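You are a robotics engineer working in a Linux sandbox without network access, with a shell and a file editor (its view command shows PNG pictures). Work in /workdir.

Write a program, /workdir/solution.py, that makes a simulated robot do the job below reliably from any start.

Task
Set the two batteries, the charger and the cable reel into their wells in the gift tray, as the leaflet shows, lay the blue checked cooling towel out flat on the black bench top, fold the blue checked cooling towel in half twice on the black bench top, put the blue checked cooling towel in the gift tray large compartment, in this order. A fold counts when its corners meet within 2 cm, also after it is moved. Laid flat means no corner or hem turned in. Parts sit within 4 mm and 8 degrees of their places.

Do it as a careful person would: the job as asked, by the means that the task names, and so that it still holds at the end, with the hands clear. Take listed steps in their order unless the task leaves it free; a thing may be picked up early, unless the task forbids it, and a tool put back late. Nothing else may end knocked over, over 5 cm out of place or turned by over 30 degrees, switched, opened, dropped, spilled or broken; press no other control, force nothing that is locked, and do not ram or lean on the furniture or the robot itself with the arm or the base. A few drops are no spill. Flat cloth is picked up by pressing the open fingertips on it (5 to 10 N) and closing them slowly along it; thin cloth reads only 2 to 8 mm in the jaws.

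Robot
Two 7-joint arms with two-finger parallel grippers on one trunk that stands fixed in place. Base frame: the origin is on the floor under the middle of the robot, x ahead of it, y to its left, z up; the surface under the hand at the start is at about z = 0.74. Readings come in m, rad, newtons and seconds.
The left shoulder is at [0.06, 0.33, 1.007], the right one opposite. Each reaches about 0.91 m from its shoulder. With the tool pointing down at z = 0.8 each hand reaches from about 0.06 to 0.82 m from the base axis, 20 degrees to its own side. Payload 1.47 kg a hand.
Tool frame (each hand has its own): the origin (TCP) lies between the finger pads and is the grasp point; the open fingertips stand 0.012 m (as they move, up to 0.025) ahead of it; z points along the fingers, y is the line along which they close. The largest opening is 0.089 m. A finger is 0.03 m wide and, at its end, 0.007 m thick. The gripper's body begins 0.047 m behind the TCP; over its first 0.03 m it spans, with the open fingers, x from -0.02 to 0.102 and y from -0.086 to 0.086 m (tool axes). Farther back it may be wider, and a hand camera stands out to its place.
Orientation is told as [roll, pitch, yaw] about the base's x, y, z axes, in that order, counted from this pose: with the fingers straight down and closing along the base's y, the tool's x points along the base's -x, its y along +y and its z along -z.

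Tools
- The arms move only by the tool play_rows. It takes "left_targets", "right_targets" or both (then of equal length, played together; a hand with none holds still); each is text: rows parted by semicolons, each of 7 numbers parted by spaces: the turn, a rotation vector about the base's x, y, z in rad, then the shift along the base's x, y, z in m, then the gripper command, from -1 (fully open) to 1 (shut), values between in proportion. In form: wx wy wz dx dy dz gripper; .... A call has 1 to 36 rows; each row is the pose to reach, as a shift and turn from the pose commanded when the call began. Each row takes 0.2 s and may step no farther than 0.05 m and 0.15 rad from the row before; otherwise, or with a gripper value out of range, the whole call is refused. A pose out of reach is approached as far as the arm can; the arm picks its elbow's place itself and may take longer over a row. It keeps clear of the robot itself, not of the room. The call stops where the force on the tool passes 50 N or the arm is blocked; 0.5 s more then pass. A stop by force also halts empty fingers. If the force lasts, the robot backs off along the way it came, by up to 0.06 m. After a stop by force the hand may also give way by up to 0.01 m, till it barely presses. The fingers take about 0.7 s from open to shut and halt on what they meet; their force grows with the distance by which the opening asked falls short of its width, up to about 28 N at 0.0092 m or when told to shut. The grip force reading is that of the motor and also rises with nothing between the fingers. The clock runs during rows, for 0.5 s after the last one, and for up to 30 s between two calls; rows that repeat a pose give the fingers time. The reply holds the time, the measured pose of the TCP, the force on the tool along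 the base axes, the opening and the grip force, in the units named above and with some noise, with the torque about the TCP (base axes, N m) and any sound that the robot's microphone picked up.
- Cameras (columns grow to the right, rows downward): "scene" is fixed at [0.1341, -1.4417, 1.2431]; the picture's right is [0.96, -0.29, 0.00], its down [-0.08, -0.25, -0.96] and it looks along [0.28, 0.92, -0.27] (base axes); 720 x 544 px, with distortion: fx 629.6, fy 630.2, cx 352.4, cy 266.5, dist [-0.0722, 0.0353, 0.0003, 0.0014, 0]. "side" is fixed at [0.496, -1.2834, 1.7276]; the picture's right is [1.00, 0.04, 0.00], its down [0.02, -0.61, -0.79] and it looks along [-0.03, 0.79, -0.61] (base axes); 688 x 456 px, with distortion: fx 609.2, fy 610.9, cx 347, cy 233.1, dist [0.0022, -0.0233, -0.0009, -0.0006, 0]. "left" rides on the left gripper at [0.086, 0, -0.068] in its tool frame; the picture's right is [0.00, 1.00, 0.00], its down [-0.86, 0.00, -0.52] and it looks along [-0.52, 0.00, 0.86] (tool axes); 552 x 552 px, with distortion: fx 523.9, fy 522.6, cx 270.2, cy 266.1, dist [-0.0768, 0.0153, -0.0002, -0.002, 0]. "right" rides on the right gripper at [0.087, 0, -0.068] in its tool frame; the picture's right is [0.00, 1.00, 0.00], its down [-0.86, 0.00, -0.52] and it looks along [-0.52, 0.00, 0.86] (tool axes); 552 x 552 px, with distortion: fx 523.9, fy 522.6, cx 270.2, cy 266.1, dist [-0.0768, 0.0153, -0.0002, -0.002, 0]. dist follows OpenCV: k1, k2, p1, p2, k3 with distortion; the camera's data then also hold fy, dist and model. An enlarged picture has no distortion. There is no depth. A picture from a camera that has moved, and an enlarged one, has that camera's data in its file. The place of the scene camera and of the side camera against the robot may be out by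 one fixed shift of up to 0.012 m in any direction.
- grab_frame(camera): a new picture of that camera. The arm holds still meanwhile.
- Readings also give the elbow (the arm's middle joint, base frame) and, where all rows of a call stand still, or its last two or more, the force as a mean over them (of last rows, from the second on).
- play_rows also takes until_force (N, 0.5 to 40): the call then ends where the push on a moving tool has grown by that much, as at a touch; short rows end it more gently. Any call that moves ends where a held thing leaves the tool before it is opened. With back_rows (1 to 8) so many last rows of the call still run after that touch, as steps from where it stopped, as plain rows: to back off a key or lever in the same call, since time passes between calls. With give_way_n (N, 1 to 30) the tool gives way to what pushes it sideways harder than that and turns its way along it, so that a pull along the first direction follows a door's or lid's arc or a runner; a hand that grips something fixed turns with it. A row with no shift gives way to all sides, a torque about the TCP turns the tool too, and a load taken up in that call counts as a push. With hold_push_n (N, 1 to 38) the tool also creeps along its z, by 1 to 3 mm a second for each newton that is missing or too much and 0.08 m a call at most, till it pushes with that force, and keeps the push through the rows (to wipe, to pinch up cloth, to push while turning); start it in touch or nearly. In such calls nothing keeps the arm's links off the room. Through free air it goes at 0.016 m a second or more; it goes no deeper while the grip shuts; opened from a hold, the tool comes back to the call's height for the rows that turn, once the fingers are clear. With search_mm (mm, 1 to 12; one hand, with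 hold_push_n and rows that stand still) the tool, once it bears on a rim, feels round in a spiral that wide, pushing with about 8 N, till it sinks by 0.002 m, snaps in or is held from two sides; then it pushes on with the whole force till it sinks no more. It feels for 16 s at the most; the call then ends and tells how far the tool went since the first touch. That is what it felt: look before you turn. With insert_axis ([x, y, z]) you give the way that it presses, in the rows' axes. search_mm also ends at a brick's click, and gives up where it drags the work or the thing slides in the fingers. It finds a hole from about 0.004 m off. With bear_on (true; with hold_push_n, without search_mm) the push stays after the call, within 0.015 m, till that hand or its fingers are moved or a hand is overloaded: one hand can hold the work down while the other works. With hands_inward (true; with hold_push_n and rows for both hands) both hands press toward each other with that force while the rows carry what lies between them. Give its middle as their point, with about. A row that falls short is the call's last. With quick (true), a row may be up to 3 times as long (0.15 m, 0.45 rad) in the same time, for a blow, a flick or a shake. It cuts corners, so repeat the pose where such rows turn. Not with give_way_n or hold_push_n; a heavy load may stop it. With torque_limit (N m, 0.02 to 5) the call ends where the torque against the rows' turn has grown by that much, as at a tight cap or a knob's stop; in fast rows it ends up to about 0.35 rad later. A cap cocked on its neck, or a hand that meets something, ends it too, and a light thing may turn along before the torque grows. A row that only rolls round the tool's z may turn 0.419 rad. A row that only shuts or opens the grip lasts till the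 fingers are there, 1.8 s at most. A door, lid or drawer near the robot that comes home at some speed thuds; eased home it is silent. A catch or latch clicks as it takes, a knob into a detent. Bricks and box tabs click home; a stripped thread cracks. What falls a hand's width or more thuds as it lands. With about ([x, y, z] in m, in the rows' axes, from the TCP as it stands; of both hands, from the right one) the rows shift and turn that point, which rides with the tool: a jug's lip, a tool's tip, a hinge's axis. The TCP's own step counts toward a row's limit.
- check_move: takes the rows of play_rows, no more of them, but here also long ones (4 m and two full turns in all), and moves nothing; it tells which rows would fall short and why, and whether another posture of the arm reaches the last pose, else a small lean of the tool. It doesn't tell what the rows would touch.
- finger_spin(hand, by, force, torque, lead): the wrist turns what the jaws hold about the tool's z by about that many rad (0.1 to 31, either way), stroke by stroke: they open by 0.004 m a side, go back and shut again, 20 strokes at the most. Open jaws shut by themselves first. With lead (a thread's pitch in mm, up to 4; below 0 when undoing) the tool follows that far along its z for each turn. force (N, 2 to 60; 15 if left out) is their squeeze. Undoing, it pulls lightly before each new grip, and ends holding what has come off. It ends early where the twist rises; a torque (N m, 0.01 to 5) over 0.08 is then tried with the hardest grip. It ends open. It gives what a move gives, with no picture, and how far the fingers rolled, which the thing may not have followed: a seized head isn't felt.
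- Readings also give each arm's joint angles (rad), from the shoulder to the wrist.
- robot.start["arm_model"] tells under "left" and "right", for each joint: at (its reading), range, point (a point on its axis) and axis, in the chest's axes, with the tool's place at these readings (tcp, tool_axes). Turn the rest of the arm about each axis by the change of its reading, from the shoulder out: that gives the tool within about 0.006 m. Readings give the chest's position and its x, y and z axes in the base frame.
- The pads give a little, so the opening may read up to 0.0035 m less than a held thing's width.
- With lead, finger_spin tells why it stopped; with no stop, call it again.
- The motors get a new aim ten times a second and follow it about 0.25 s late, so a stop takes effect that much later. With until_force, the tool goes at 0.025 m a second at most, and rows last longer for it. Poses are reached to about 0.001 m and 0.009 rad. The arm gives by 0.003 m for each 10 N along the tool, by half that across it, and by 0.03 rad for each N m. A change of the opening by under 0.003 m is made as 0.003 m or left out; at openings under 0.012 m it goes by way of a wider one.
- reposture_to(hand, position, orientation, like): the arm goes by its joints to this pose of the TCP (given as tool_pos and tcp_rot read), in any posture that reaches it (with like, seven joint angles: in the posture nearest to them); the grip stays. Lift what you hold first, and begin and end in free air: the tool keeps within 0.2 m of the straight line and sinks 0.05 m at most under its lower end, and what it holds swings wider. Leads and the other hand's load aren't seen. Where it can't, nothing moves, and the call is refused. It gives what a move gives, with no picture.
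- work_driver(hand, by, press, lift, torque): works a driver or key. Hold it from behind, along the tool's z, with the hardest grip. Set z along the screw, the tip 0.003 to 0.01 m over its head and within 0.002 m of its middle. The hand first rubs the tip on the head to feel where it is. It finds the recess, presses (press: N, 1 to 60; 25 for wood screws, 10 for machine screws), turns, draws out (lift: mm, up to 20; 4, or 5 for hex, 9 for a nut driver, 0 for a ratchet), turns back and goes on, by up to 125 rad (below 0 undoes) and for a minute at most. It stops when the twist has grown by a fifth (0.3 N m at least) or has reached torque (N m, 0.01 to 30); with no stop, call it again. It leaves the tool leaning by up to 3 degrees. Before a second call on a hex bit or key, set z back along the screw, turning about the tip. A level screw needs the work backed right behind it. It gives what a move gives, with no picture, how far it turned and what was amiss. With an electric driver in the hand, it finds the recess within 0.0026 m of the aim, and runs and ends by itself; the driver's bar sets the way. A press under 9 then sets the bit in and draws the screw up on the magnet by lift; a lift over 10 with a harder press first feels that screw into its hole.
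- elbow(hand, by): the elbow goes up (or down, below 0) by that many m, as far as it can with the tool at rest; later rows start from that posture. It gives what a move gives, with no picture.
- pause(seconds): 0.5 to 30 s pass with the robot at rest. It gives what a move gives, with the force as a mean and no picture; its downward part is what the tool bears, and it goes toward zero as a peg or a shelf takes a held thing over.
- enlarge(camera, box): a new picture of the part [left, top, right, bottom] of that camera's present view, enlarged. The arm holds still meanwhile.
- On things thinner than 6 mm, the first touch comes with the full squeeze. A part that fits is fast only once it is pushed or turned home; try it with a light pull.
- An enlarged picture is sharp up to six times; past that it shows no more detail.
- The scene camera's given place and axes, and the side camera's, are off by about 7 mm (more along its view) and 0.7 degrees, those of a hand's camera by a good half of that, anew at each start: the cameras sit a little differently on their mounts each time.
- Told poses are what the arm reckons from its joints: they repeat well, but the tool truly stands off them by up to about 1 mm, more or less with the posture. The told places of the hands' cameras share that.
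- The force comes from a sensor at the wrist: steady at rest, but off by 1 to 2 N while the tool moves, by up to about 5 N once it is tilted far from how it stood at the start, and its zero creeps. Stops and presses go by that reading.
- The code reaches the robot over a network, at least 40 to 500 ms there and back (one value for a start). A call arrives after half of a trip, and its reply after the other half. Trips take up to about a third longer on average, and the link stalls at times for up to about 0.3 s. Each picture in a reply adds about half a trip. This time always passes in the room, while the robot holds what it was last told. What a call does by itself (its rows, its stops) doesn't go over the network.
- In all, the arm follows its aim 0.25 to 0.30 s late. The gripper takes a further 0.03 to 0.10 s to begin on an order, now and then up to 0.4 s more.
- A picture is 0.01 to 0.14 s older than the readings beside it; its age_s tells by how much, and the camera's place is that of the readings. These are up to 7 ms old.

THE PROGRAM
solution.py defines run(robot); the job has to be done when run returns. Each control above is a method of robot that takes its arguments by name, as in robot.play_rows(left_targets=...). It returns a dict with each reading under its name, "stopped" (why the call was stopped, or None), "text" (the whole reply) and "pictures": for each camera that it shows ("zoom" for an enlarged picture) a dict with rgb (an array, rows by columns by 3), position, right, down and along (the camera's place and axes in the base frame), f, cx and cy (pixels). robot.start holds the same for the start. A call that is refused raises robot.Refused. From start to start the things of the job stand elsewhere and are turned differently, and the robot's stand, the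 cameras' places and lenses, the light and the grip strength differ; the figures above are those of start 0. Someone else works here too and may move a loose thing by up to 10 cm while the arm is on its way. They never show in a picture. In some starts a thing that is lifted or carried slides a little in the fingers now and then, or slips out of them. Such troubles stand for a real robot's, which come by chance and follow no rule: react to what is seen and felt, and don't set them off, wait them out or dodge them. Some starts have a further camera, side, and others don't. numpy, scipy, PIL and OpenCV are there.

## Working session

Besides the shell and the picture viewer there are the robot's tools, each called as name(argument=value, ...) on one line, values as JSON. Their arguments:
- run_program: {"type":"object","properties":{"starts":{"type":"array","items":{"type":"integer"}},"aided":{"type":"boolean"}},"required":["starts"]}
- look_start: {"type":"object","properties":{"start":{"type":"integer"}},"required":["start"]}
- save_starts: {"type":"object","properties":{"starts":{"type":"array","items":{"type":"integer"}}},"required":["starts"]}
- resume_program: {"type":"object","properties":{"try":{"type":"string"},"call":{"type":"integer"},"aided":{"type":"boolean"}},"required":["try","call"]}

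Start 0 reads:
clock: 0.0
left_tool_pos: [0.4392, 0.1454, 1.0103]
left_tcp_rot: [0.0, 0.0, 0.0]
left_force: [0.0, 0.0, 0.0]
left_wrist_torque: [0.0, 0.0, 0.0]
left_opening: 0.0888
left_grip_force: 0.0
left_joint angles: [0.696, -0.188, -0.225, 2.114, -0.044, 1.213, -2.651]
left_elbow: [0.0641, 0.342, 1.3041]
right_tool_pos: [0.4257, -0.1822, 1.0048]
right_tcp_rot: [0.0, 0.0, 0.0]
right_force: [0.0, 0.0, 0.0]
right_wrist_torque: [0.0, 0.0, 0.0]
right_opening: 0.0888
right_grip_force: 0.0
right_joint angles: [1.428, -0.471, -0.888, 2.201, -0.377, 1.272, -2.429]
right_elbow: [0.0861, -0.438, 1.2828]
chest position: [0.0001, 0.0, 1.007]
chest axes: [[1.0, 0.0004, 0.0], [-0.0004, 1.0, 0.0], [0.0, 0.0, 1.0]]
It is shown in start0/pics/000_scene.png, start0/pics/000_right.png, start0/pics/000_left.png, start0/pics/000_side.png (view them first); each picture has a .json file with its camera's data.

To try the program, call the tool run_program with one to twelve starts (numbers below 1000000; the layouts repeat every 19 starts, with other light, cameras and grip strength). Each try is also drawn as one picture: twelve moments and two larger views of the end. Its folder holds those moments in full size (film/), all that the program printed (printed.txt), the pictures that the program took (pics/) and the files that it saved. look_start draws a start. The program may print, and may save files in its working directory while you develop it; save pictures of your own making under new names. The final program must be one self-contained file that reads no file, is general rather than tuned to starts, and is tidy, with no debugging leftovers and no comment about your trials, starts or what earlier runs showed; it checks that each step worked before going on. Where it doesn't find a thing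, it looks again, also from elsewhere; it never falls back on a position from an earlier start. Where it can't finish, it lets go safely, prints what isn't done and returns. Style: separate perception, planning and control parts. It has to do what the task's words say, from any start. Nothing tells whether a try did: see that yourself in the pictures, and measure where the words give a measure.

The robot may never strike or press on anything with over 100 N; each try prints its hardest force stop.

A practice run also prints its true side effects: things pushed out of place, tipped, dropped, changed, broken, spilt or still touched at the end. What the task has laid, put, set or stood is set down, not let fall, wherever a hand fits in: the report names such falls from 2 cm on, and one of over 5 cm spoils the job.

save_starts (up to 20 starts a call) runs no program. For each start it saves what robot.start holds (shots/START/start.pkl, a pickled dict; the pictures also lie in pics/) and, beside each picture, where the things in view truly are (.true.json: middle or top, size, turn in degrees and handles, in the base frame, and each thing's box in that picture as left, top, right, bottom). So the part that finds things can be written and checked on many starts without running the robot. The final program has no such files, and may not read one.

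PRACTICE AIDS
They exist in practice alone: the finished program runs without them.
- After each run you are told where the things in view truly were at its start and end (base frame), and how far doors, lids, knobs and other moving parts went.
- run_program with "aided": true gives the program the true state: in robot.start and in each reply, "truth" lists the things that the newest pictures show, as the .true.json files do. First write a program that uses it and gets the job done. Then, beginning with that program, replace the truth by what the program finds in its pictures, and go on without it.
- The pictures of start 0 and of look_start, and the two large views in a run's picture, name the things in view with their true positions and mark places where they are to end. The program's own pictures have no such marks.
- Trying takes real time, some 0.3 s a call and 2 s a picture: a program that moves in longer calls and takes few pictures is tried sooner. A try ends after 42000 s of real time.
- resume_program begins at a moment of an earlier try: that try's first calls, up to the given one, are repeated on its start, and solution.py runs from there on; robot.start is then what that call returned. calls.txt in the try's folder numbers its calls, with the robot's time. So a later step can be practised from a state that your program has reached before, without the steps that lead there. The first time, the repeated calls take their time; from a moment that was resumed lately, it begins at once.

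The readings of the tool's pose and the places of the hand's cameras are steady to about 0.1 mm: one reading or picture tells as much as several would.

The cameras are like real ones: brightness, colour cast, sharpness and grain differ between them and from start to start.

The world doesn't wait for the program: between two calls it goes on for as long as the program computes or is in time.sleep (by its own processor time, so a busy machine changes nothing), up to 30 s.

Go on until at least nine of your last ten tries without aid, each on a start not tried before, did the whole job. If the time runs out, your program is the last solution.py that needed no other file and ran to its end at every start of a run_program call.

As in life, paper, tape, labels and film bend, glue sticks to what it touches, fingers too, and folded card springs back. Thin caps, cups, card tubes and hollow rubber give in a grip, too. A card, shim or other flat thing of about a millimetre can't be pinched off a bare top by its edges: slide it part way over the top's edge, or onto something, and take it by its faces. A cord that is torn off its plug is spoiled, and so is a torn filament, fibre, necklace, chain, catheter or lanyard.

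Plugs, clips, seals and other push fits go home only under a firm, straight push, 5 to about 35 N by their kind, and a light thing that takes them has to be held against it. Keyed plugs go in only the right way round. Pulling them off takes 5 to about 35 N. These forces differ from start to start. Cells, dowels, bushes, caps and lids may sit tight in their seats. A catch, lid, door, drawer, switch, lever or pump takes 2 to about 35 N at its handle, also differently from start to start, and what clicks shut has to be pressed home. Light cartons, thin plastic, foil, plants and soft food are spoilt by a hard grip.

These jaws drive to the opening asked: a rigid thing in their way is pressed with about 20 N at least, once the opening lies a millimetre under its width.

```bash
cd /workdir; ls -laR . | head -50; nproc; free -g; python3 -V; python3 -c "import cv2, scipy, numpy; print(cv2.__version__, scipy.__version__, numpy.__version__)"; for f in start0/pics/*.json; do echo $f; cat $f; echo; done
```

```text
.:
total 16
drwxr-xr-x  4 agent agent 4096 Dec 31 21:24 .
drwxr-xr-x 22 root  root  4096 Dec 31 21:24 ..
drwxr-xr-x  2 agent agent 4096 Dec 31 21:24 pics
drwxr-xr-x  3 agent agent 4096 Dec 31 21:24 start0

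./pics:
total 8
drwxr-xr-x 2 agent agent 4096 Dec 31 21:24 .
drwxr-xr-x 4 agent agent 4096 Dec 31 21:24 ..

./start0:
total 12
drwxr-xr-x 3 agent agent 4096 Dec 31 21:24 .
drwxr-xr-x 4 agent agent 4096 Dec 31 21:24 ..
drwxr-xr-x 2 agent agent 4096 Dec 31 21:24 pics

./start0/pics:
total 1732
drwxr-xr-x 2 agent agent   4096 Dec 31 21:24 .
drwxr-xr-x 3 agent agent   4096 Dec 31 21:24 ..
-rw-r--r-- 1 agent agent    275 Jan  1  1970 000_left.json
-rw-r--r-- 1 agent agent 334180 Jan  1  1970 000_left.png
-rw-r--r-- 1 agent agent    272 Jan  1  1970 000_right.json
-rw-r--r-- 1 agent agent 403671 Jan  1  1970 000_right.png
-rw-r--r-- 1 agent agent    276 Jan  1  1970 000_scene.json
-rw-r--r-- 1 agent agent 578554 Jan  1  1970 000_scene.png
-rw-r--r-- 1 agent agent    277 Jan  1  1970 000_side.json
-rw-r--r-- 1 agent agent 422690 Jan  1  1970 000_side.png
2
               total        used        free      shared  buff/cache   available
Mem:               3           0           3           0           0           3
Swap:              0           0           0
Python 3.13.15
4.12.0 1.16.1 2.3.5
start0/pics/000_left.json
{"position": [0.3526, 0.1448, 1.0791], "right": [-0.0001, 1.0, 0.0004], "down": [0.8557, -0.0002, 0.5175], "along": [0.5176, 0.0003, -0.8557], "f": 523.9, "cx": 270.2, "cy": 266.1, "fy": 522.6, "dist": [-0.0768, 0.0153, -0.0002, -0.002, 0], "model": "radial", "age_s": 0.112}
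start0/pics/000_right.json
{"position": [0.3383, -0.1814, 1.0717], "right": [0.0, 1.0, -0.0001], "down": [0.8553, 0.0001, 0.5182], "along": [0.5182, -0.0001, -0.8553], "f": 523.9, "cx": 270.2, "cy": 266.1, "fy": 522.6, "dist": [-0.0768, 0.0153, -0.0002, -0.002, 0], "model": "radial", "age_s": 0.13}
start0/pics/000_scene.json
{"position": [0.1341, -1.4417, 1.2431], "right": [0.956, -0.2933, 0.0], "down": [-0.0781, -0.2547, -0.9639], "along": [0.2827, 0.9215, -0.2664], "f": 629.6, "cx": 352.4, "cy": 266.5, "fy": 630.2, "dist": [-0.0722, 0.0353, 0.0003, 0.0014, 0], "model": "radial", "age_s": 0.118}
start0/pics/000_side.json
{"position": [0.496, -1.2834, 1.7276], "right": [0.9993, 0.0387, 0.0], "down": [0.0237, -0.6117, -0.7907], "along": [-0.0306, 0.7901, -0.6122], "f": 609.2, "cx": 347.0, "cy": 233.1, "fy": 610.9, "dist": [0.0022, -0.0233, -0.0009, -0.0006, 0], "model": "radial", "age_s": 0.113}
```

View /workdir/start0/pics/000_scene.png

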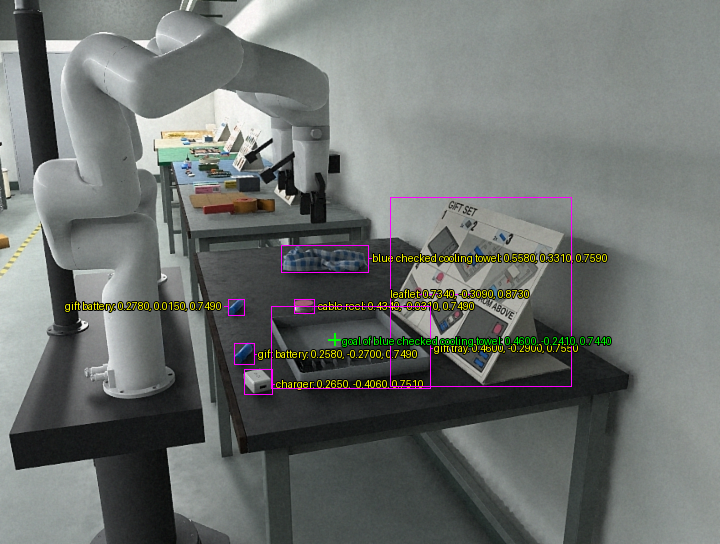

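View /workdir/start0/pics/000_side.png

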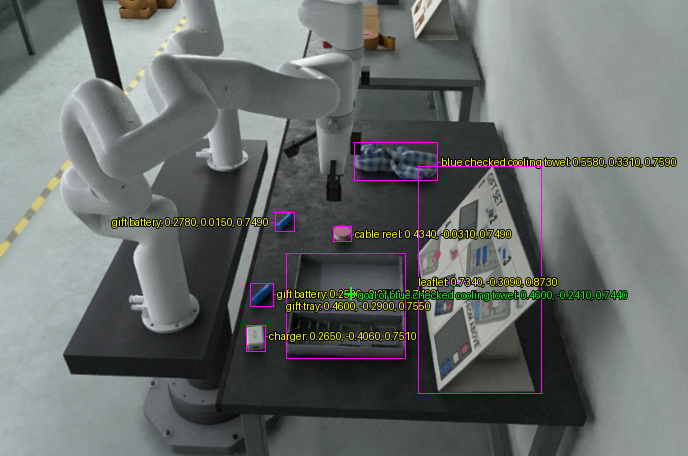

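View /workdir/start0/pics/000_left.png

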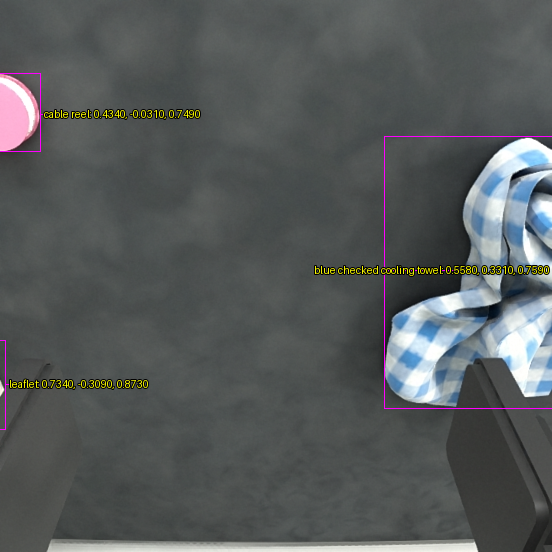

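View /workdir/start0/pics/000_right.png

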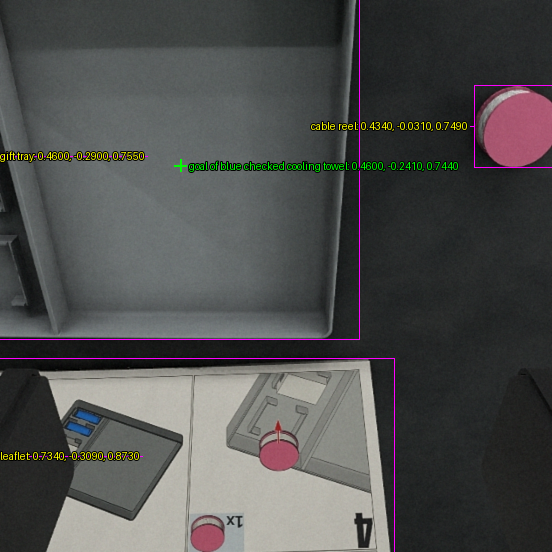

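save_starts(starts=[0,1,2,3,4,5,6,7,8,9,10,11,12,13,14,15,16,17,18])

```text
shots/0: start.pkl, pics/000_scene.true.json, pics/000_right.true.json, pics/000_left.true.json, pics/000_side.true.json
shots/1: start.pkl, pics/000_scene.true.json, pics/000_right.true.json, pics/000_left.true.json, pics/000_side.true.json
shots/2: start.pkl, pics/000_scene.true.json, pics/000_right.true.json, pics/000_left.true.json, pics/000_side.true.json
shots/3: start.pkl, pics/000_scene.true.json, pics/000_right.true.json, pics/000_left.true.json, pics/000_side.true.json
shots/4: start.pkl, pics/000_scene.true.json, pics/000_right.true.json, pics/000_left.true.json, pics/000_side.true.json
shots/5: start.pkl, pics/000_scene.true.json, pics/000_right.true.json, pics/000_left.true.json, pics/000_side.true.json
shots/6: start.pkl, pics/000_scene.true.json, pics/000_right.true.json, pics/000_left.true.json, pics/000_side.true.json
shots/7: start.pkl, pics/000_scene.true.json, pics/000_right.true.json, pics/000_left.true.json, pics/000_side.true.json
shots/8: start.pkl, pics/000_scene.true.json, pics/000_right.true.json, pics/000_left.true.json, pics/000_side.true.json
shots/9: start.pkl, pics/000_scene.true.json, pics/000_right.true.json, pics/000_left.true.json, pics/000_side.true.json
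shots/10: start.pkl, pics/000_scene.true.json, pics/000_right.true.json, pics/000_left.true.json, pics/000_side.true.json
shots/11: start.pkl, pics/000_scene.true.json, pics/000_right.true.json, pics/000_left.true.json, pics/000_side.true.json
shots/12: start.pkl, pics/000_scene.true.json, pics/000_right.true.json, pics/000_left.true.json, pics/000_side.true.json
shots/13: start.pkl, pics/000_scene.true.json, pics/000_right.true.json, pics/000_left.true.json, pics/000_side.true.json
shots/14: start.pkl, pics/000_scene.true.json, pics/000_right.true.json, pics/000_left.true.json, pics/000_side.true.json
shots/15: start.pkl, pics/000_scene.true.json, pics/000_right.true.json, pics/000_left.true.json, pics/000_side.true.json
shots/16: start.pkl, pics/000_scene.true.json, pics/000_right.true.json, pics/000_left.true.json, pics/000_side.true.json
shots/17: start.pkl, pics/000_scene.true.json, pics/000_right.true.json, pics/000_left.true.json, pics/000_side.true.json
shots/18: start.pkl, pics/000_scene.true.json, pics/000_right.true.json, pics/000_left.true.json, pics/000_side.true.json
```

```bash
cd /workdir; ls shots/0 shots/0/pics; cat shots/0/pics/000_scene.true.json; echo; python3 -c "
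import pickle
d=pickle.load(open('shots/0/start.pkl','rb'))
for k,v in d.items():
    if k=='pictures':
        for c,p in v.items(): print(c,{a:(b if a!='rgb' else b.shape) for a,b in p.items()})
    else: print(k,':',v)
"
```

```text
shots/0:
pics
start.pkl

shots/0/pics:
000_left.json
000_left.png
000_left.true.json
000_right.json
000_right.png
000_right.true.json
000_scene.json
000_scene.png
000_scene.true.json
000_side.json
000_side.png
000_side.true.json
{"time_s": 0.0, "things": [{"name": "gift battery", "centre": [0.278, 0.015, 0.749], "size": [0.018, 0.065, 0.018], "yaw": 154.0, "tilt": 0, "foot_top_z": [0.74, 0.758], "box": [228, 299, 244, 315]}, {"name": "gift battery", "centre": [0.258, -0.27, 0.749], "size": [0.018, 0.065, 0.018], "yaw": -28.0, "tilt": 0, "foot_top_z": [0.74, 0.758], "box": [234, 343, 254, 364]}, {"name": "charger", "centre": [0.265, -0.406, 0.751], "size": [0.052, 0.036, 0.022], "yaw": -78.0, "tilt": 0, "foot_top_z": [0.74, 0.762], "box": [244, 369, 272, 394]}, {"name": "cable reel", "centre": [0.434, -0.031, 0.749], "size": [0.046, 0.046, 0.018], "yaw": -34.0, "tilt": 0, "foot_top_z": [0.74, 0.758], "box": [294, 299, 314, 313]}, {"name": "blue checked cooling towel", "centre": [0.558, 0.331, 0.759], "corners": [[0.464, 0.298, 0.747], [0.678, 0.257, 0.755], [0.694, 0.401, 0.741], [0.484, 0.41, 0.747]], "top_z": 0.809, "own_corners": [[0.511, 0.412, 0.741], [0.466, 0.367, 0.741], [0.682, 0.285, 0.746], [0.694, 0.401, 0.741]], "lies_open": 0.3, "box": [281, 245, 368, 272]}, {"name": "black bench top", "top": [0.57, 0.03, 0.74], "size": [1.18, 0.7], "yaw": 90.0}, {"name": "gift tray large compartment", "top": [0.46, -0.241, 0.744], "size": [0.196, 0.244], "yaw": -90.0}, {"name": "gift tray", "centre": [0.46, -0.29, 0.755], "size": [0.3, 0.25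, 0.03], "yaw": -90.0, "tilt": 0, "foot_top_z": [0.74, 0.77], "box": [271, 306, 430, 388]}, {"name": "leaflet", "centre": [0.734, -0.309, 0.873], "size": [0.42, 0.193, 0.265], "yaw": -87.0, "tilt": 0, "foot_top_z": [0.74, 1.005], "box": [390, 197, 571, 386]}]}
stopped : None
text : clock: 0.0
left_tool_pos: [0.4392, 0.1454, 1.0103]
left_tcp_rot: [0.0, 0.0, 0.0]
left_force: [0.0, 0.0, 0.0]
left_wrist_torque: [0.0, 0.0, 0.0]
left_opening: 0.0888
left_grip_force: 0.0
left_joint angles: [0.696, -0.188, -0.225, 2.114, -0.044, 1.213, -2.651]
left_elbow: [0.0641, 0.342, 1.3041]
right_tool_pos: [0.4257, -0.1822, 1.0048]
right_tcp_rot: [0.0, 0.0, 0.0]
right_force: [0.0, 0.0, 0.0]
right_wrist_torque: [0.0, 0.0, 0.0]
right_opening: 0.0888
right_grip_force: 0.0
right_joint angles: [1.428, -0.471, -0.888, 2.201, -0.377, 1.272, -2.429]
right_elbow: [0.0861, -0.438, 1.2828]
chest position: [0.0001, 0.0, 1.007]
chest axes: [[1.0, 0.0004, 0.0], [-0.0004, 1.0, 0.0], [0.0, 0.0, 1.0]]
clock : 0.0
left_tool_pos : [0.4392, 0.1454, 1.0103]
left_tcp_rot : [0.0, 0.0, 0.0]
left_force : [0.0, 0.0, 0.0]
left_wrist_torque : [0.0, 0.0, 0.0]
left_opening : 0.0888
left_grip_force : 0.0
left_joint angles : [0.696, -0.188, -0.225, 2.114, -0.044, 1.213, -2.651]
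left_elbow : [0.0641, 0.342, 1.3041]
right_tool_pos : [0.4257, -0.1822, 1.0048]
right_tcp_rot : [0.0, 0.0, 0.0]
right_force : [0.0, 0.0, 0.0]
right_wrist_torque : [0.0, 0.0, 0.0]
right_opening : 0.0888
right_grip_force : 0.0
right_joint angles : [1.428, -0.471, -0.888, 2.201, -0.377, 1.272, -2.429]
right_elbow : [0.0861, -0.438, 1.2828]
chest position : [0.0001, 0.0, 1.007]
chest axes : [[1.0, 0.0004, 0.0], [-0.0004, 1.0, 0.0], [0.0, 0.0, 1.0]]
scene {'position': array([ 0.1341, -1.4417,  1.2431]), 'right': array([ 0.956 , -0.2933,  0.    ]), 'down': array([-0.0781, -0.2547, -0.9639]), 'along': array([ 0.2827,  0.9215, -0.2664]), 'f': 629.6, 'cx': 352.4, 'cy': 266.5, 'fy': 630.2, 'dist': array([-0.0722,  0.0353,  0.0003,  0.0014,  0.    ]), 'model': 'radial', 'age_s': 0.118, 'rgb': (544, 720, 3)}
right {'position': array([ 0.3383, -0.1814,  1.0717]), 'right': array([ 0.e+00,  1.e+00, -1.e-04]), 'down': array([8.553e-01, 1.000e-04, 5.182e-01]), 'along': array([ 5.182e-01, -1.000e-04, -8.553e-01]), 'f': 523.9, 'cx': 270.2, 'cy': 266.1, 'fy': 522.6, 'dist': array([-0.0768,  0.0153, -0.0002, -0.002 ,  0.    ]), 'model': 'radial', 'age_s': 0.13, 'rgb': (552, 552, 3)}
left {'position': array([0.3526, 0.1448, 1.0791]), 'right': array([-1.e-04,  1.e+00,  4.e-04]), 'down': array([ 8.557e-01, -2.000e-04,  5.175e-01]), 'along': array([ 5.176e-01,  3.000e-04, -8.557e-01]), 'f': 523.9, 'cx': 270.2, 'cy': 266.1, 'fy': 522.6, 'dist': array([-0.0768,  0.0153, -0.0002, -0.002 ,  0.    ]), 'model': 'radial', 'age_s': 0.112, 'rgb': (552, 552, 3)}
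side {'position': array([ 0.496 , -1.2834,  1.7276]), 'right': array([0.9993, 0.0387, 0.    ]), 'down': array([ 0.0237, -0.6117, -0.7907]), 'along': array([-0.0306,  0.7901, -0.6122]), 'f': 609.2, 'cx': 347.0, 'cy': 233.1, 'fy': 610.9, 'dist': array([ 0.0022, -0.0233, -0.0009, -0.0006,  0.    ]), 'model': 'radial', 'age_s': 0.113, 'rgb': (456, 688, 3)}
arm_model : {'left': {'at': [0.69639, -0.18919, -0.22515, 2.1129, -0.04451, 1.21353, -2.65063], 'range': [[-3.05433, 3.05433], [-2.02458, 2.05949], [-3.05433, 3.05433], [-0.05236, 3.15905], [-3.05433, 3.05433], [-1.65806, 3.10669], [-3.05433, 3.05433]], 'point': [[0.06, 0.33, 0.0], [0.06, 0.33, 0.0], [0.0177, 0.3653, 0.2878], [0.0638, 0.3421, 0.2974], [0.3723, 0.1812, 0.2501], [0.3723, 0.1812, 0.2501], [0.4393, 0.1453, 0.1531]], 'axis': [[0.0, 0.0, -1.0], [0.6415, 0.7671, 0.0], [0.1443, -0.1206, -0.9822], [0.457, 0.8885, -0.042], [-0.8262, 0.4416, 0.3498], [0.4712, 0.882, -0.0004], [0.0003, 0.0003, 1.0]], 'slides': [False, False, False, False, False, False, False], 'tcp': [0.4393, 0.1453, 0.0033], 'tool_axes': [[-1.0, -0.0003, 0.0003], [-0.0003, 1.0, -0.0003], [-0.0003, -0.0003, -1.0]]}, 'right': {'at': [1.42716, -0.47089, -0.88767, 2.20086, -0.37751, 1.27252, -2.4295], 'range': [[-3.05433, 3.05433], [-2.02458, 2.05949], [-3.05433, 3.05433], [-0.05236, 3.15905], [-3.05433, 3.05433], [-1.65806, 3.10669], [-3.05433, 3.05433]], 'point': [[0.06, -0.33, 0.0], [0.06, -0.33, 0.0], [0.041, -0.4616, 0.2611], [0.0855, -0.4382, 0.2761], [0.368, -0.232, 0.2445], [0.368, -0.232, 0.2445], [0.4255, -0.1823, 0.1475]], 'axis': [[0.0, 0.0, 1.0], [-0.9897, 0.1432, 0.0], [-0.065, -0.449, 0.8912], [-0.5258, 0.7744, 0.3519], [0.7236, 0.6247, -0.2936], [-0.6536, 0.7568, -0.0005], [0.0005, -0.0002, -1.0]], 'slides': [False, False, False, False, False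, False, False], 'tcp': [0.4256, -0.1824, -0.0023], 'tool_axes': [[-1.0, -0.0003, -0.0005], [-0.0003, 1.0, -0.0002], [0.0005, -0.0002, -1.0]]}}
```

```bash
cd /workdir; python3 -c "
import json,pickle
for s in range(19):
    t=json.load(open(f'shots/{s}/pics/000_scene.true.json'))
    d=pickle.load(open(f'shots/{s}/start.pkl','rb'))
    print('==',s,list(d['pictures']),d['left_tool_pos'],d['right_tool_pos'],d['chest position'],d['pictures']['scene']['position'], d['arm_model']['left']['point'][0])
    for x in t['things']:
        print('   ',x['name'][:22],{k:v for k,v in x.items() if k not in ('name','box','tilt','foot_top_z','corners')})
"
```

```text
== 0 ['scene', 'right', 'left', 'side'] [0.4392, 0.1454, 1.0103] [0.4257, -0.1822, 1.0048] [0.0001, 0.0, 1.007] [ 0.1341 -1.4417  1.2431] [0.06, 0.33, 0.0]
    gift battery {'centre': [0.278, 0.015, 0.749], 'size': [0.018, 0.065, 0.018], 'yaw': 154.0}
    gift battery {'centre': [0.258, -0.27, 0.749], 'size': [0.018, 0.065, 0.018], 'yaw': -28.0}
    charger {'centre': [0.265, -0.406, 0.751], 'size': [0.052, 0.036, 0.022], 'yaw': -78.0}
    cable reel {'centre': [0.434, -0.031, 0.749], 'size': [0.046, 0.046, 0.018], 'yaw': -34.0}
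    blue checked cooling t {'centre': [0.558, 0.331, 0.759], 'top_z': 0.809, 'own_corners': [[0.511, 0.412, 0.741], [0.466, 0.367, 0.741], [0.682, 0.285, 0.746], [0.694, 0.401, 0.741]], 'lies_open': 0.3}
    black bench top {'top': [0.57, 0.03, 0.74], 'size': [1.18, 0.7], 'yaw': 90.0}
    gift tray large compar {'top': [0.46, -0.241, 0.744], 'size': [0.196, 0.244], 'yaw': -90.0}
    gift tray {'centre': [0.46, -0.29, 0.755], 'size': [0.3, 0.25, 0.03], 'yaw': -90.0}
    leaflet {'centre': [0.734, -0.309, 0.873], 'size': [0.42, 0.193, 0.265], 'yaw': -87.0}
== 1 ['scene', 'right', 'left', 'side'] [0.4234, 0.1871, 1.0416] [0.4206, -0.1933, 1.0306] [0.0001, 0.0001, 1.0071] [-0.1567 -0.8776  1.211 ] [0.06, 0.33, 0.0]
    gift battery {'centre': [0.539, -0.101, 0.749], 'size': [0.018, 0.065, 0.018], 'yaw': 150.0}
    gift battery {'centre': [0.404, -0.262, 0.749], 'size': [0.018, 0.065, 0.018], 'yaw': -50.0}
    charger {'centre': [0.418, -0.407, 0.751], 'size': [0.052, 0.036, 0.022], 'yaw': -82.0}
    cable reel {'centre': [0.51, 0.066, 0.749], 'size': [0.046, 0.046, 0.018], 'yaw': -112.0}
    blue checked cooling t {'centre': [0.574, 0.339, 0.76], 'top_z': 0.803, 'own_corners': [[0.513, 0.396, 0.742], [0.474, 0.321, 0.741], [0.713, 0.323, 0.746], [0.672, 0.421, 0.741]], 'lies_open': 0.24}
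    black bench top {'top': [0.72, -0.02, 0.74], 'size': [1.18, 0.7], 'yaw': 90.0}
    gift tray large compar {'top': [0.61, -0.291, 0.744], 'size': [0.196, 0.244], 'yaw': -90.0}
    gift tray {'centre': [0.61, -0.34, 0.755], 'size': [0.3, 0.25, 0.03], 'yaw': -90.0}
== 2 ['scene', 'right', 'left', 'side'] [0.4432, 0.1332, 1.0306] [0.4266, -0.1802, 1.0799] [-0.0, -0.0, 1.007] [ 0.335  -1.0958  1.3399] [0.06, 0.33, 0.0]
    gift battery {'centre': [0.488, 0.038, 0.749], 'size': [0.018, 0.065, 0.018], 'yaw': -98.0}
    gift battery {'centre': [0.417, -0.225, 0.749], 'size': [0.018, 0.065, 0.018], 'yaw': 79.0}
    charger {'centre': [0.423, -0.382, 0.751], 'size': [0.052, 0.036, 0.022], 'yaw': -110.0}
    cable reel {'centre': [0.576, -0.104, 0.749], 'size': [0.046, 0.046, 0.018], 'yaw': 63.0}
    blue checked cooling t {'centre': [0.65, 0.381, 0.758], 'top_z': 0.798, 'own_corners': [[0.583, 0.434, 0.741], [0.541, 0.366, 0.741], [0.757, 0.375, 0.742], [0.744, 0.485, 0.741]], 'lies_open': 0.29}
    black bench top {'top': [0.72, -0.02, 0.74], 'size': [1.18, 0.7], 'yaw': 90.0}
    gift tray large compar {'top': [0.61, -0.291, 0.744], 'size': [0.196, 0.244], 'yaw': -90.0}
    gift tray {'centre': [0.61, -0.34, 0.755], 'size': [0.3, 0.25, 0.03], 'yaw': -90.0}
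== 3 ['scene', 'right', 'left', 'side'] [0.3691, 0.2791, 1.0859] [0.4484, -0.1133, 0.9974] [0.0, 0.0001, 1.007] [0.21   1.2846 1.0828] [0.06, 0.33, 0.0]
    gift battery {'centre': [0.286, -0.175, 0.749], 'size': [0.018, 0.065, 0.018], 'yaw': 32.0}
    gift battery {'centre': [0.322, -0.037, 0.749], 'size': [0.018, 0.065, 0.018], 'yaw': 176.0}
    charger {'centre': [0.314, -0.354, 0.751], 'size': [0.052, 0.036, 0.022], 'yaw': 91.0}
    cable reel {'centre': [0.31, 0.077, 0.749], 'size': [0.046, 0.046, 0.018], 'yaw': -21.0}
    blue checked cooling t {'centre': [0.591, 0.446, 0.757], 'top_z': 0.807, 'own_corners': [[0.529, 0.506, 0.741], [0.492, 0.44, 0.741], [0.719, 0.453, 0.742], [0.753, 0.472, 0.741]], 'lies_open': 0.29}
    black bench top {'top': [0.62, 0.13, 0.74], 'size': [1.18, 0.7], 'yaw': 90.0}
    gift tray large compar {'top': [0.51, -0.141, 0.744], 'size': [0.196, 0.244], 'yaw': -90.0}
    gift tray {'centre': [0.51, -0.19, 0.755], 'size': [0.3, 0.25, 0.03], 'yaw': -90.0}
    leaflet {'centre': [0.849, -0.127, 0.873], 'size': [0.42, 0.193, 0.265], 'yaw': -93.0}
== 4 ['scene', 'right', 'left', 'side'] [0.4162, 0.2023, 1.0861] [0.4412, -0.1385, 1.012] [-0.0002, 0.0, 1.0071] [ 0.2498 -1.044   1.0809] [0.06, 0.33, 0.0]
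    gift battery {'centre': [0.376, 0.132, 0.749], 'size': [0.018, 0.065, 0.018], 'yaw': 64.0}
    gift battery {'centre': [0.321, -0.077, 0.749], 'size': [0.018, 0.065, 0.018], 'yaw': 61.0}
    charger {'centre': [0.429, -0.449, 0.751], 'size': [0.052, 0.036, 0.022], 'yaw': 168.0}
    cable reel {'centre': [0.43, -0.004, 0.749], 'size': [0.046, 0.046, 0.018], 'yaw': -61.0}
    blue checked cooling t {'centre': [0.573, 0.427, 0.756], 'top_z': 0.796, 'own_corners': [[0.507, 0.471, 0.741], [0.468, 0.399, 0.741], [0.692, 0.441, 0.741], [0.69, 0.535, 0.741]], 'lies_open': 0.31}
    black bench top {'top': [0.62, 0.08, 0.74], 'size': [1.18, 0.7], 'yaw': 90.0}
    gift tray large compar {'top': [0.51, -0.191, 0.744], 'size': [0.196, 0.244], 'yaw': -90.0}
    gift tray {'centre': [0.51, -0.24, 0.755], 'size': [0.3, 0.25, 0.03], 'yaw': -90.0}
    leaflet {'centre': [0.795, -0.241, 0.873], 'size': [0.42, 0.193, 0.265], 'yaw': -78.0}
== 5 ['scene', 'right', 'left', 'side'] [0.4032, 0.2271, 1.0589] [0.3794, -0.0969, 1.0805] [0.0, -0.0, 1.0069] [ 0.263  -0.9954  1.2143] [0.06, 0.33, 0.0]
    gift battery {'centre': [0.317, -0.113, 0.749], 'size': [0.018, 0.065, 0.018], 'yaw': 12.0}
    gift battery {'centre': [0.326, -0.209, 0.749], 'size': [0.018, 0.065, 0.018], 'yaw': 50.0}
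    charger {'centre': [0.404, -0.402, 0.751], 'size': [0.052, 0.036, 0.022], 'yaw': 16.0}
    cable reel {'centre': [0.35, 0.033, 0.749], 'size': [0.046, 0.046, 0.018], 'yaw': 7.0}
    blue checked cooling t {'centre': [0.567, 0.47, 0.758], 'top_z': 0.799, 'own_corners': [[0.529, 0.548, 0.741], [0.461, 0.5, 0.741], [0.695, 0.42, 0.749], [0.695, 0.502, 0.741]], 'lies_open': 0.27}
    black bench top {'top': [0.62, 0.13, 0.74], 'size': [1.18, 0.7], 'yaw': 90.0}
    gift tray large compar {'top': [0.51, -0.141, 0.744], 'size': [0.196, 0.244], 'yaw': -90.0}
    gift tray {'centre': [0.51, -0.19, 0.755], 'size': [0.3, 0.25, 0.03], 'yaw': -90.0}
== 6 ['scene', 'right', 'left', 'side'] [0.4261, 0.2541, 1.0856] [0.4847, -0.094, 1.0616] [0.0001, 0.0, 1.0069] [ 0.0389 -0.9123  1.2376] [0.06, 0.33, 0.0]
    gift battery {'centre': [0.492, 0.223, 0.749], 'size': [0.018, 0.065, 0.018], 'yaw': -96.0}
    gift battery {'centre': [0.323, -0.044, 0.749], 'size': [0.018, 0.065, 0.018], 'yaw': -94.0}
    charger {'centre': [0.321, -0.263, 0.751], 'size': [0.052, 0.036, 0.022], 'yaw': 9.0}
    cable reel {'centre': [0.473, 0.092, 0.749], 'size': [0.046, 0.046, 0.018], 'yaw': -98.0}
    blue checked cooling t {'centre': [0.56, 0.485, 0.757], 'top_z': 0.801, 'own_corners': [[0.533, 0.569, 0.741], [0.462, 0.522, 0.741], [0.642, 0.403, 0.749], [0.724, 0.524, 0.741]], 'lies_open': 0.32}
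    black bench top {'top': [0.62, 0.13, 0.74], 'size': [1.18, 0.7], 'yaw': 90.0}
    gift tray large compar {'top': [0.51, -0.141, 0.744], 'size': [0.196, 0.244], 'yaw': -90.0}
    gift tray {'centre': [0.51, -0.19, 0.755], 'size': [0.3, 0.25, 0.03], 'yaw': -90.0}
    leaflet {'centre': [0.77, -0.144, 0.873], 'size': [0.42, 0.193, 0.265], 'yaw': -93.0}
== 7 ['scene', 'right', 'left', 'side'] [0.4264, 0.1795, 1.0683] [0.4015, -0.2297, 1.0525] [-0.0001, 0.0, 1.0069] [0.26   1.0813 1.3401] [0.06, 0.33, 0.0]
    gift battery {'centre': [0.409, 0.118, 0.749], 'size': [0.018, 0.065, 0.018], 'yaw': -82.0}
    gift battery {'centre': [0.265, -0.27, 0.749], 'size': [0.018, 0.065, 0.018], 'yaw': -175.0}
    charger {'centre': [0.384, -0.498, 0.751], 'size': [0.052, 0.036, 0.022], 'yaw': 147.0}
    cable reel {'centre': [0.284, -0.079, 0.749], 'size': [0.046, 0.046, 0.018], 'yaw': -93.0}
    blue checked cooling t {'centre': [0.419, 0.325, 0.758], 'top_z': 0.801, 'own_corners': [[0.397, 0.416, 0.741], [0.326, 0.383, 0.741], [0.5, 0.247, 0.741], [0.558, 0.369, 0.741]], 'lies_open': 0.27}
    black bench top {'top': [0.57, 0.03, 0.74], 'size': [1.18, 0.7], 'yaw': 90.0}
    gift tray large compar {'top': [0.46, -0.241, 0.744], 'size': [0.196, 0.244], 'yaw': -90.0}
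    gift tray {'centre': [0.46, -0.29, 0.755], 'size': [0.3, 0.25, 0.03], 'yaw': -90.0}
    leaflet {'centre': [0.78, -0.241, 0.873], 'size': [0.42, 0.193, 0.265], 'yaw': -100.0}
== 8 ['scene', 'right', 'left', 'side'] [0.4429, 0.1334, 1.0474] [0.3937, -0.2422, 1.0598] [-0.0002, 0.0001, 1.007] [-0.0454  0.9743  1.1482] [0.06, 0.33, 0.0]
    gift battery {'centre': [0.387, -0.179, 0.749], 'size': [0.018, 0.065, 0.018], 'yaw': 14.0}
    gift battery {'centre': [0.445, 0.004, 0.749], 'size': [0.018, 0.065, 0.018], 'yaw': -126.0}
    charger {'centre': [0.369, -0.394, 0.751], 'size': [0.052, 0.036, 0.022], 'yaw': 27.0}
    cable reel {'centre': [0.524, -0.04, 0.749], 'size': [0.046, 0.046, 0.018], 'yaw': -97.0}
    blue checked cooling t {'centre': [0.635, 0.386, 0.756], 'top_z': 0.791, 'own_corners': [[0.574, 0.431, 0.741], [0.522, 0.37, 0.741], [0.751, 0.408, 0.742], [0.757, 0.475, 0.741]], 'lies_open': 0.3}
    black bench top {'top': [0.67, -0.02, 0.74], 'size': [1.18, 0.7], 'yaw': 90.0}
    gift tray large compar {'top': [0.56, -0.291, 0.744], 'size': [0.196, 0.244], 'yaw': -90.0}
    gift tray {'centre': [0.56, -0.34, 0.755], 'size': [0.3, 0.25, 0.03], 'yaw': -90.0}
== 9 ['scene', 'right', 'left', 'side'] [0.3925, 0.2462, 1.0493] [0.3886, -0.0496, 1.0705] [-0.0001, -0.0, 1.0069] [-0.0815 -1.2538  1.2792] [0.06, 0.33, 0.0]
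    gift battery {'centre': [0.348, 0.13, 0.749], 'size': [0.018, 0.065, 0.018], 'yaw': 67.0}
    gift battery {'centre': [0.258, -0.061, 0.749], 'size': [0.018, 0.065, 0.018], 'yaw': 134.0}
    charger {'centre': [0.29, -0.245, 0.751], 'size': [0.052, 0.036, 0.022], 'yaw': -84.0}
    cable reel {'centre': [0.391, 0.022, 0.749], 'size': [0.046, 0.046, 0.018], 'yaw': -31.0}
    blue checked cooling t {'centre': [0.494, 0.434, 0.76], 'top_z': 0.806, 'own_corners': [[0.416, 0.488, 0.742], [0.397, 0.412, 0.741], [0.63, 0.461, 0.741], [0.601, 0.529, 0.741]], 'lies_open': 0.27}
    black bench top {'top': [0.57, 0.13, 0.74], 'size': [1.18, 0.7], 'yaw': 90.0}
    gift tray large compar {'top': [0.46, -0.141, 0.744], 'size': [0.196, 0.244], 'yaw': -90.0}
    gift tray {'centre': [0.46, -0.19, 0.755], 'size': [0.3, 0.25, 0.03], 'yaw': -90.0}
    leaflet {'centre': [0.746, -0.04, 0.873], 'size': [0.42, 0.193, 0.265], 'yaw': -86.0}
== 10 ['scene', 'right', 'left', 'side'] [0.3725, 0.1203, 1.0835] [0.42, -0.1952, 1.0516] [-0.0, 0.0, 1.0071] [ 0.2679 -1.0861  1.1106] [0.06, 0.33, 0.0]
    gift battery {'centre': [0.28, -0.245, 0.749], 'size': [0.018, 0.065, 0.018], 'yaw': -168.0}
    gift battery {'centre': [0.399, -0.455, 0.749], 'size': [0.018, 0.065, 0.018], 'yaw': 145.0}
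    charger {'centre': [0.341, -0.277, 0.751], 'size': [0.052, 0.036, 0.022], 'yaw': 60.0}
    cable reel {'centre': [0.408, 0.089, 0.749], 'size': [0.046, 0.046, 0.018], 'yaw': 85.0}
    blue checked cooling t {'centre': [0.589, 0.377, 0.757], 'top_z': 0.802, 'own_corners': [[0.544, 0.443, 0.741], [0.48, 0.394, 0.741], [0.72, 0.384, 0.741], [0.745, 0.411, 0.741]], 'lies_open': 0.29}
    black bench top {'top': [0.62, 0.08, 0.74], 'size': [1.18, 0.7], 'yaw': 90.0}
    gift tray large compar {'top': [0.51, -0.191, 0.744], 'size': [0.196, 0.244], 'yaw': -90.0}
    gift tray {'centre': [0.51, -0.24, 0.755], 'size': [0.3, 0.25, 0.03], 'yaw': -90.0}
== 11 ['scene', 'right', 'left', 'side'] [0.4446, 0.129, 0.9984] [0.4107, -0.2131, 1.0551] [0.0001, 0.0002, 1.007] [0.107  1.0767 1.2694] [0.06, 0.33, 0.0]
    gift battery {'centre': [0.49, -0.01, 0.749], 'size': [0.018, 0.065, 0.018], 'yaw': -141.0}
    gift battery {'centre': [0.355, -0.306, 0.749], 'size': [0.018, 0.065, 0.018], 'yaw': -179.0}
    charger {'centre': [0.358, -0.419, 0.751], 'size': [0.052, 0.036, 0.022], 'yaw': -47.0}
    cable reel {'centre': [0.409, 0.049, 0.749], 'size': [0.046, 0.046, 0.018], 'yaw': -171.0}
    blue checked cooling t {'centre': [0.617, 0.351, 0.758], 'top_z': 0.808, 'own_corners': [[0.564, 0.42, 0.741], [0.512, 0.369, 0.741], [0.723, 0.357, 0.741], [0.75, 0.43, 0.741]], 'lies_open': 0.32}
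    black bench top {'top': [0.67, 0.03, 0.74], 'size': [1.18, 0.7], 'yaw': 90.0}
    gift tray large compar {'top': [0.56, -0.241, 0.744], 'size': [0.196, 0.244], 'yaw': -90.0}
    gift tray {'centre': [0.56, -0.29, 0.755], 'size': [0.3, 0.25, 0.03], 'yaw': -90.0}
== 12 ['scene', 'right', 'left', 'side'] [0.417, 0.2007, 1.0708] [0.4363, -0.1544, 0.9948] [0.0001, -0.0002, 1.007] [ 0.0176 -1.0279  1.0978] [0.06, 0.33, 0.0]
    gift battery {'centre': [0.34, -0.268, 0.749], 'size': [0.018, 0.065, 0.018], 'yaw': 11.0}
    gift battery {'centre': [0.418, -0.079, 0.749], 'size': [0.018, 0.065, 0.018], 'yaw': -89.0}
    charger {'centre': [0.367, -0.394, 0.751], 'size': [0.052, 0.036, 0.022], 'yaw': -54.0}
    cable reel {'centre': [0.383, 0.064, 0.749], 'size': [0.046, 0.046, 0.018], 'yaw': 15.0}
    blue checked cooling t {'centre': [0.627, 0.29, 0.757], 'top_z': 0.801, 'own_corners': [[0.604, 0.367, 0.741], [0.526, 0.345, 0.741], [0.735, 0.192, 0.741], [0.791, 0.271, 0.741]], 'lies_open': 0.3}
    black bench top {'top': [0.67, 0.03, 0.74], 'size': [1.18, 0.7], 'yaw': 90.0}
    gift tray large compar {'top': [0.56, -0.241, 0.744], 'size': [0.196, 0.244], 'yaw': -90.0}
    gift tray {'centre': [0.56, -0.29, 0.755], 'size': [0.3, 0.25, 0.03], 'yaw': -90.0}
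    leaflet {'centre': [0.831, -0.193, 0.873], 'size': [0.42, 0.193, 0.265], 'yaw': -83.0}
== 13 ['scene', 'right', 'left', 'side'] [0.4644, 0.3044, 0.9915] [0.4448, -0.1286, 1.0295] [0.0001, 0.0001, 1.0071] [ 0.0772 -1.3154  1.3675] [0.06, 0.33, 0.0]
    gift battery {'centre': [0.45, 0.07, 0.749], 'size': [0.018, 0.065, 0.018], 'yaw': -116.0}
    gift battery {'centre': [0.34, 0.155, 0.749], 'size': [0.018, 0.065, 0.018], 'yaw': 25.0}
    charger {'centre': [0.344, -0.428, 0.751], 'size': [0.052, 0.036, 0.022], 'yaw': 5.0}
    cable reel {'centre': [0.528, 0.108, 0.749], 'size': [0.046, 0.046, 0.018], 'yaw': 87.0}
    blue checked cooling t {'centre': [0.49, 0.427, 0.756], 'top_z': 0.794, 'own_corners': [[0.427, 0.487, 0.741], [0.39, 0.432, 0.741], [0.615, 0.4, 0.741], [0.609, 0.527, 0.741]], 'lies_open': 0.31}
    black bench top {'top': [0.62, 0.08, 0.74], 'size': [1.18, 0.7], 'yaw': 90.0}
    gift tray large compar {'top': [0.51, -0.191, 0.744], 'size': [0.196, 0.244], 'yaw': -90.0}
    gift tray {'centre': [0.51, -0.24, 0.755], 'size': [0.3, 0.25, 0.03], 'yaw': -90.0}
    leaflet {'centre': [0.777, -0.197, 0.873], 'size': [0.42, 0.193, 0.265], 'yaw': -87.0}
== 14 ['scene', 'right', 'left', 'side'] [0.4697, 0.3204, 1.0405] [0.4409, -0.141, 1.0623] [-0.0001, -0.0001, 1.0071] [ 0.2649 -1.0659  1.0883] [0.06, 0.33, 0.0]
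    gift battery {'centre': [0.526, 0.14, 0.749], 'size': [0.018, 0.065, 0.018], 'yaw': 128.0}
    gift battery {'centre': [0.4, 0.003, 0.749], 'size': [0.018, 0.065, 0.018], 'yaw': -158.0}
    charger {'centre': [0.355, -0.36, 0.751], 'size': [0.052, 0.036, 0.022], 'yaw': -145.0}
    cable reel {'centre': [0.369, -0.113, 0.749], 'size': [0.046, 0.046, 0.018], 'yaw': -49.0}
    blue checked cooling t {'centre': [0.56, 0.375, 0.76], 'top_z': 0.806, 'own_corners': [[0.518, 0.443, 0.741], [0.476, 0.4, 0.741], [0.687, 0.356, 0.741], [0.681, 0.423, 0.746]], 'lies_open': 0.24}
    black bench top {'top': [0.67, 0.08, 0.74], 'size': [1.18, 0.7], 'yaw': 90.0}
    gift tray large compar {'top': [0.56, -0.191, 0.744], 'size': [0.196, 0.244], 'yaw': -90.0}
    gift tray {'centre': [0.56, -0.24, 0.755], 'size': [0.3, 0.25, 0.03], 'yaw': -90.0}
== 15 ['scene', 'right', 'left', 'side'] [0.3897, 0.2497, 1.0766] [0.3789, -0.1002, 1.0662] [0.0, 0.0001, 1.007] [ 0.1957 -0.9654  1.3804] [0.06, 0.33, 0.0]
    gift battery {'centre': [0.343, 0.1, 0.749], 'size': [0.018, 0.065, 0.018], 'yaw': -55.0}
    gift battery {'centre': [0.302, -0.038, 0.749], 'size': [0.018, 0.065, 0.018], 'yaw': 140.0}
    charger {'centre': [0.329, -0.371, 0.751], 'size': [0.052, 0.036, 0.022], 'yaw': -19.0}
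    cable reel {'centre': [0.456, -0.001, 0.749], 'size': [0.046, 0.046, 0.018], 'yaw': -18.0}
    blue checked cooling t {'centre': [0.605, 0.443, 0.76], 'top_z': 0.799, 'own_corners': [[0.575, 0.507, 0.741], [0.511, 0.469, 0.741], [0.724, 0.414, 0.741], [0.727, 0.478, 0.745]], 'lies_open': 0.21}
    black bench top {'top': [0.62, 0.08, 0.74], 'size': [1.18, 0.7], 'yaw': 90.0}
    gift tray large compar {'top': [0.51, -0.191, 0.744], 'size': [0.196, 0.244], 'yaw': -90.0}
    gift tray {'centre': [0.51, -0.24, 0.755], 'size': [0.3, 0.25, 0.03], 'yaw': -90.0}
== 16 ['scene', 'right', 'left', 'side'] [0.4432, 0.1326, 1.044] [0.4786, -0.3317, 0.9993] [-0.0001, -0.0002, 1.0071] [-0.2239 -1.3082  1.4267] [0.06, 0.33, 0.0]
    gift battery {'centre': [0.253, -0.196, 0.749], 'size': [0.018, 0.065, 0.018], 'yaw': 26.0}
    gift battery {'centre': [0.277, -0.292, 0.749], 'size': [0.018, 0.065, 0.018], 'yaw': 13.0}
    charger {'centre': [0.273, -0.466, 0.751], 'size': [0.052, 0.036, 0.022], 'yaw': 10.0}
    cable reel {'centre': [0.269, -0.061, 0.749], 'size': [0.046, 0.046, 0.018], 'yaw': -40.0}
    blue checked cooling t {'centre': [0.467, 0.299, 0.757], 'top_z': 0.8, 'own_corners': [[0.399, 0.353, 0.741], [0.359, 0.282, 0.741], [0.585, 0.31, 0.752], [0.568, 0.376, 0.741]], 'lies_open': 0.27}
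    black bench top {'top': [0.57, -0.02, 0.74], 'size': [1.18, 0.7], 'yaw': 90.0}
    gift tray large compar {'top': [0.46, -0.291, 0.744], 'size': [0.196, 0.244], 'yaw': -90.0}
    gift tray {'centre': [0.46, -0.34, 0.755], 'size': [0.3, 0.25, 0.03], 'yaw': -90.0}
    leaflet {'centre': [0.747, -0.325, 0.873], 'size': [0.42, 0.193, 0.265], 'yaw': -80.0}
== 17 ['scene', 'right', 'left', 'side'] [0.4329, 0.1645, 1.0018] [0.4237, -0.1856, 1.0508] [0.0, 0.0001, 1.0069] [0.0426 1.1083 1.3626] [0.06, 0.33, 0.0]
    gift battery {'centre': [0.255, -0.439, 0.749], 'size': [0.018, 0.065, 0.018], 'yaw': 149.0}
    gift battery {'centre': [0.367, -0.009, 0.749], 'size': [0.018, 0.065, 0.018], 'yaw': 124.0}
    charger {'centre': [0.275, -0.299, 0.751], 'size': [0.052, 0.036, 0.022], 'yaw': -112.0}
    cable reel {'centre': [0.272, -0.08, 0.749], 'size': [0.046, 0.046, 0.018], 'yaw': -156.0}
    blue checked cooling t {'centre': [0.506, 0.395, 0.759], 'top_z': 0.801, 'own_corners': [[0.453, 0.452, 0.741], [0.41, 0.387, 0.742], [0.642, 0.377, 0.742], [0.585, 0.5, 0.741]], 'lies_open': 0.27}
    black bench top {'top': [0.57, 0.08, 0.74], 'size': [1.18, 0.7], 'yaw': 90.0}
    gift tray large compar {'top': [0.46, -0.191, 0.744], 'size': [0.196, 0.244], 'yaw': -90.0}
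    gift tray {'centre': [0.46, -0.24, 0.755], 'size': [0.3, 0.25, 0.03], 'yaw': -90.0}
    leaflet {'centre': [0.744, -0.183, 0.873], 'size': [0.42, 0.193, 0.265], 'yaw': -95.0}
== 18 ['scene', 'right', 'left', 'side'] [0.509, 0.0139, 1.0563] [0.4325, -0.4736, 1.0726] [0.0, 0.0001, 1.007] [ 0.0629 -1.2278  1.0859] [0.06, 0.33, 0.0]
    gift battery {'centre': [0.581, -0.198, 0.749], 'size': [0.018, 0.065, 0.018], 'yaw': -75.0}
    gift battery {'centre': [0.354, -0.401, 0.749], 'size': [0.018, 0.065, 0.018], 'yaw': 2.0}
    charger {'centre': [0.384, -0.48, 0.751], 'size': [0.052, 0.036, 0.022], 'yaw': 60.0}
    cable reel {'centre': [0.451, -0.26, 0.749], 'size': [0.046, 0.046, 0.018], 'yaw': 124.0}
    blue checked cooling t {'centre': [0.544, 0.193, 0.755], 'top_z': 0.797, 'own_corners': [[0.497, 0.253, 0.741], [0.434, 0.2, 0.741], [0.674, 0.188, 0.741], [0.699, 0.255, 0.741]], 'lies_open': 0.31}
    black bench top {'top': [0.67, -0.17, 0.74], 'size': [1.18, 0.7], 'yaw': 90.0}
    gift tray large compar {'top': [0.56, -0.441, 0.744], 'size': [0.196, 0.244], 'yaw': -90.0}
    gift tray {'centre': [0.56, -0.49, 0.755], 'size': [0.3, 0.25, 0.03], 'yaw': -90.0}
```

```bash
cd /workdir; mkdir -p v; python3 -c "
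import cv2,numpy as np
for name,rng in (('a',range(0,9)),('b',range(9,19))):
    ims=[]
    for s in rng:
        im=cv2.imread(f'shots/{s}/pics/000_scene.png'); im=cv2.resize(im,(600,450)); cv2.putText(im,str(s),(10,30),0,1,(0,255,255),2); ims.append(im)
    while len(ims)%3: ims.append(np.zeros_like(ims[0]))
    cv2.imwrite(f'v/scene_{name}.jpg',np.vstack([np.hstack(ims[i:i+3]) for i in range(0,len(ims),3)]))
"
```

```text
(no output)
```

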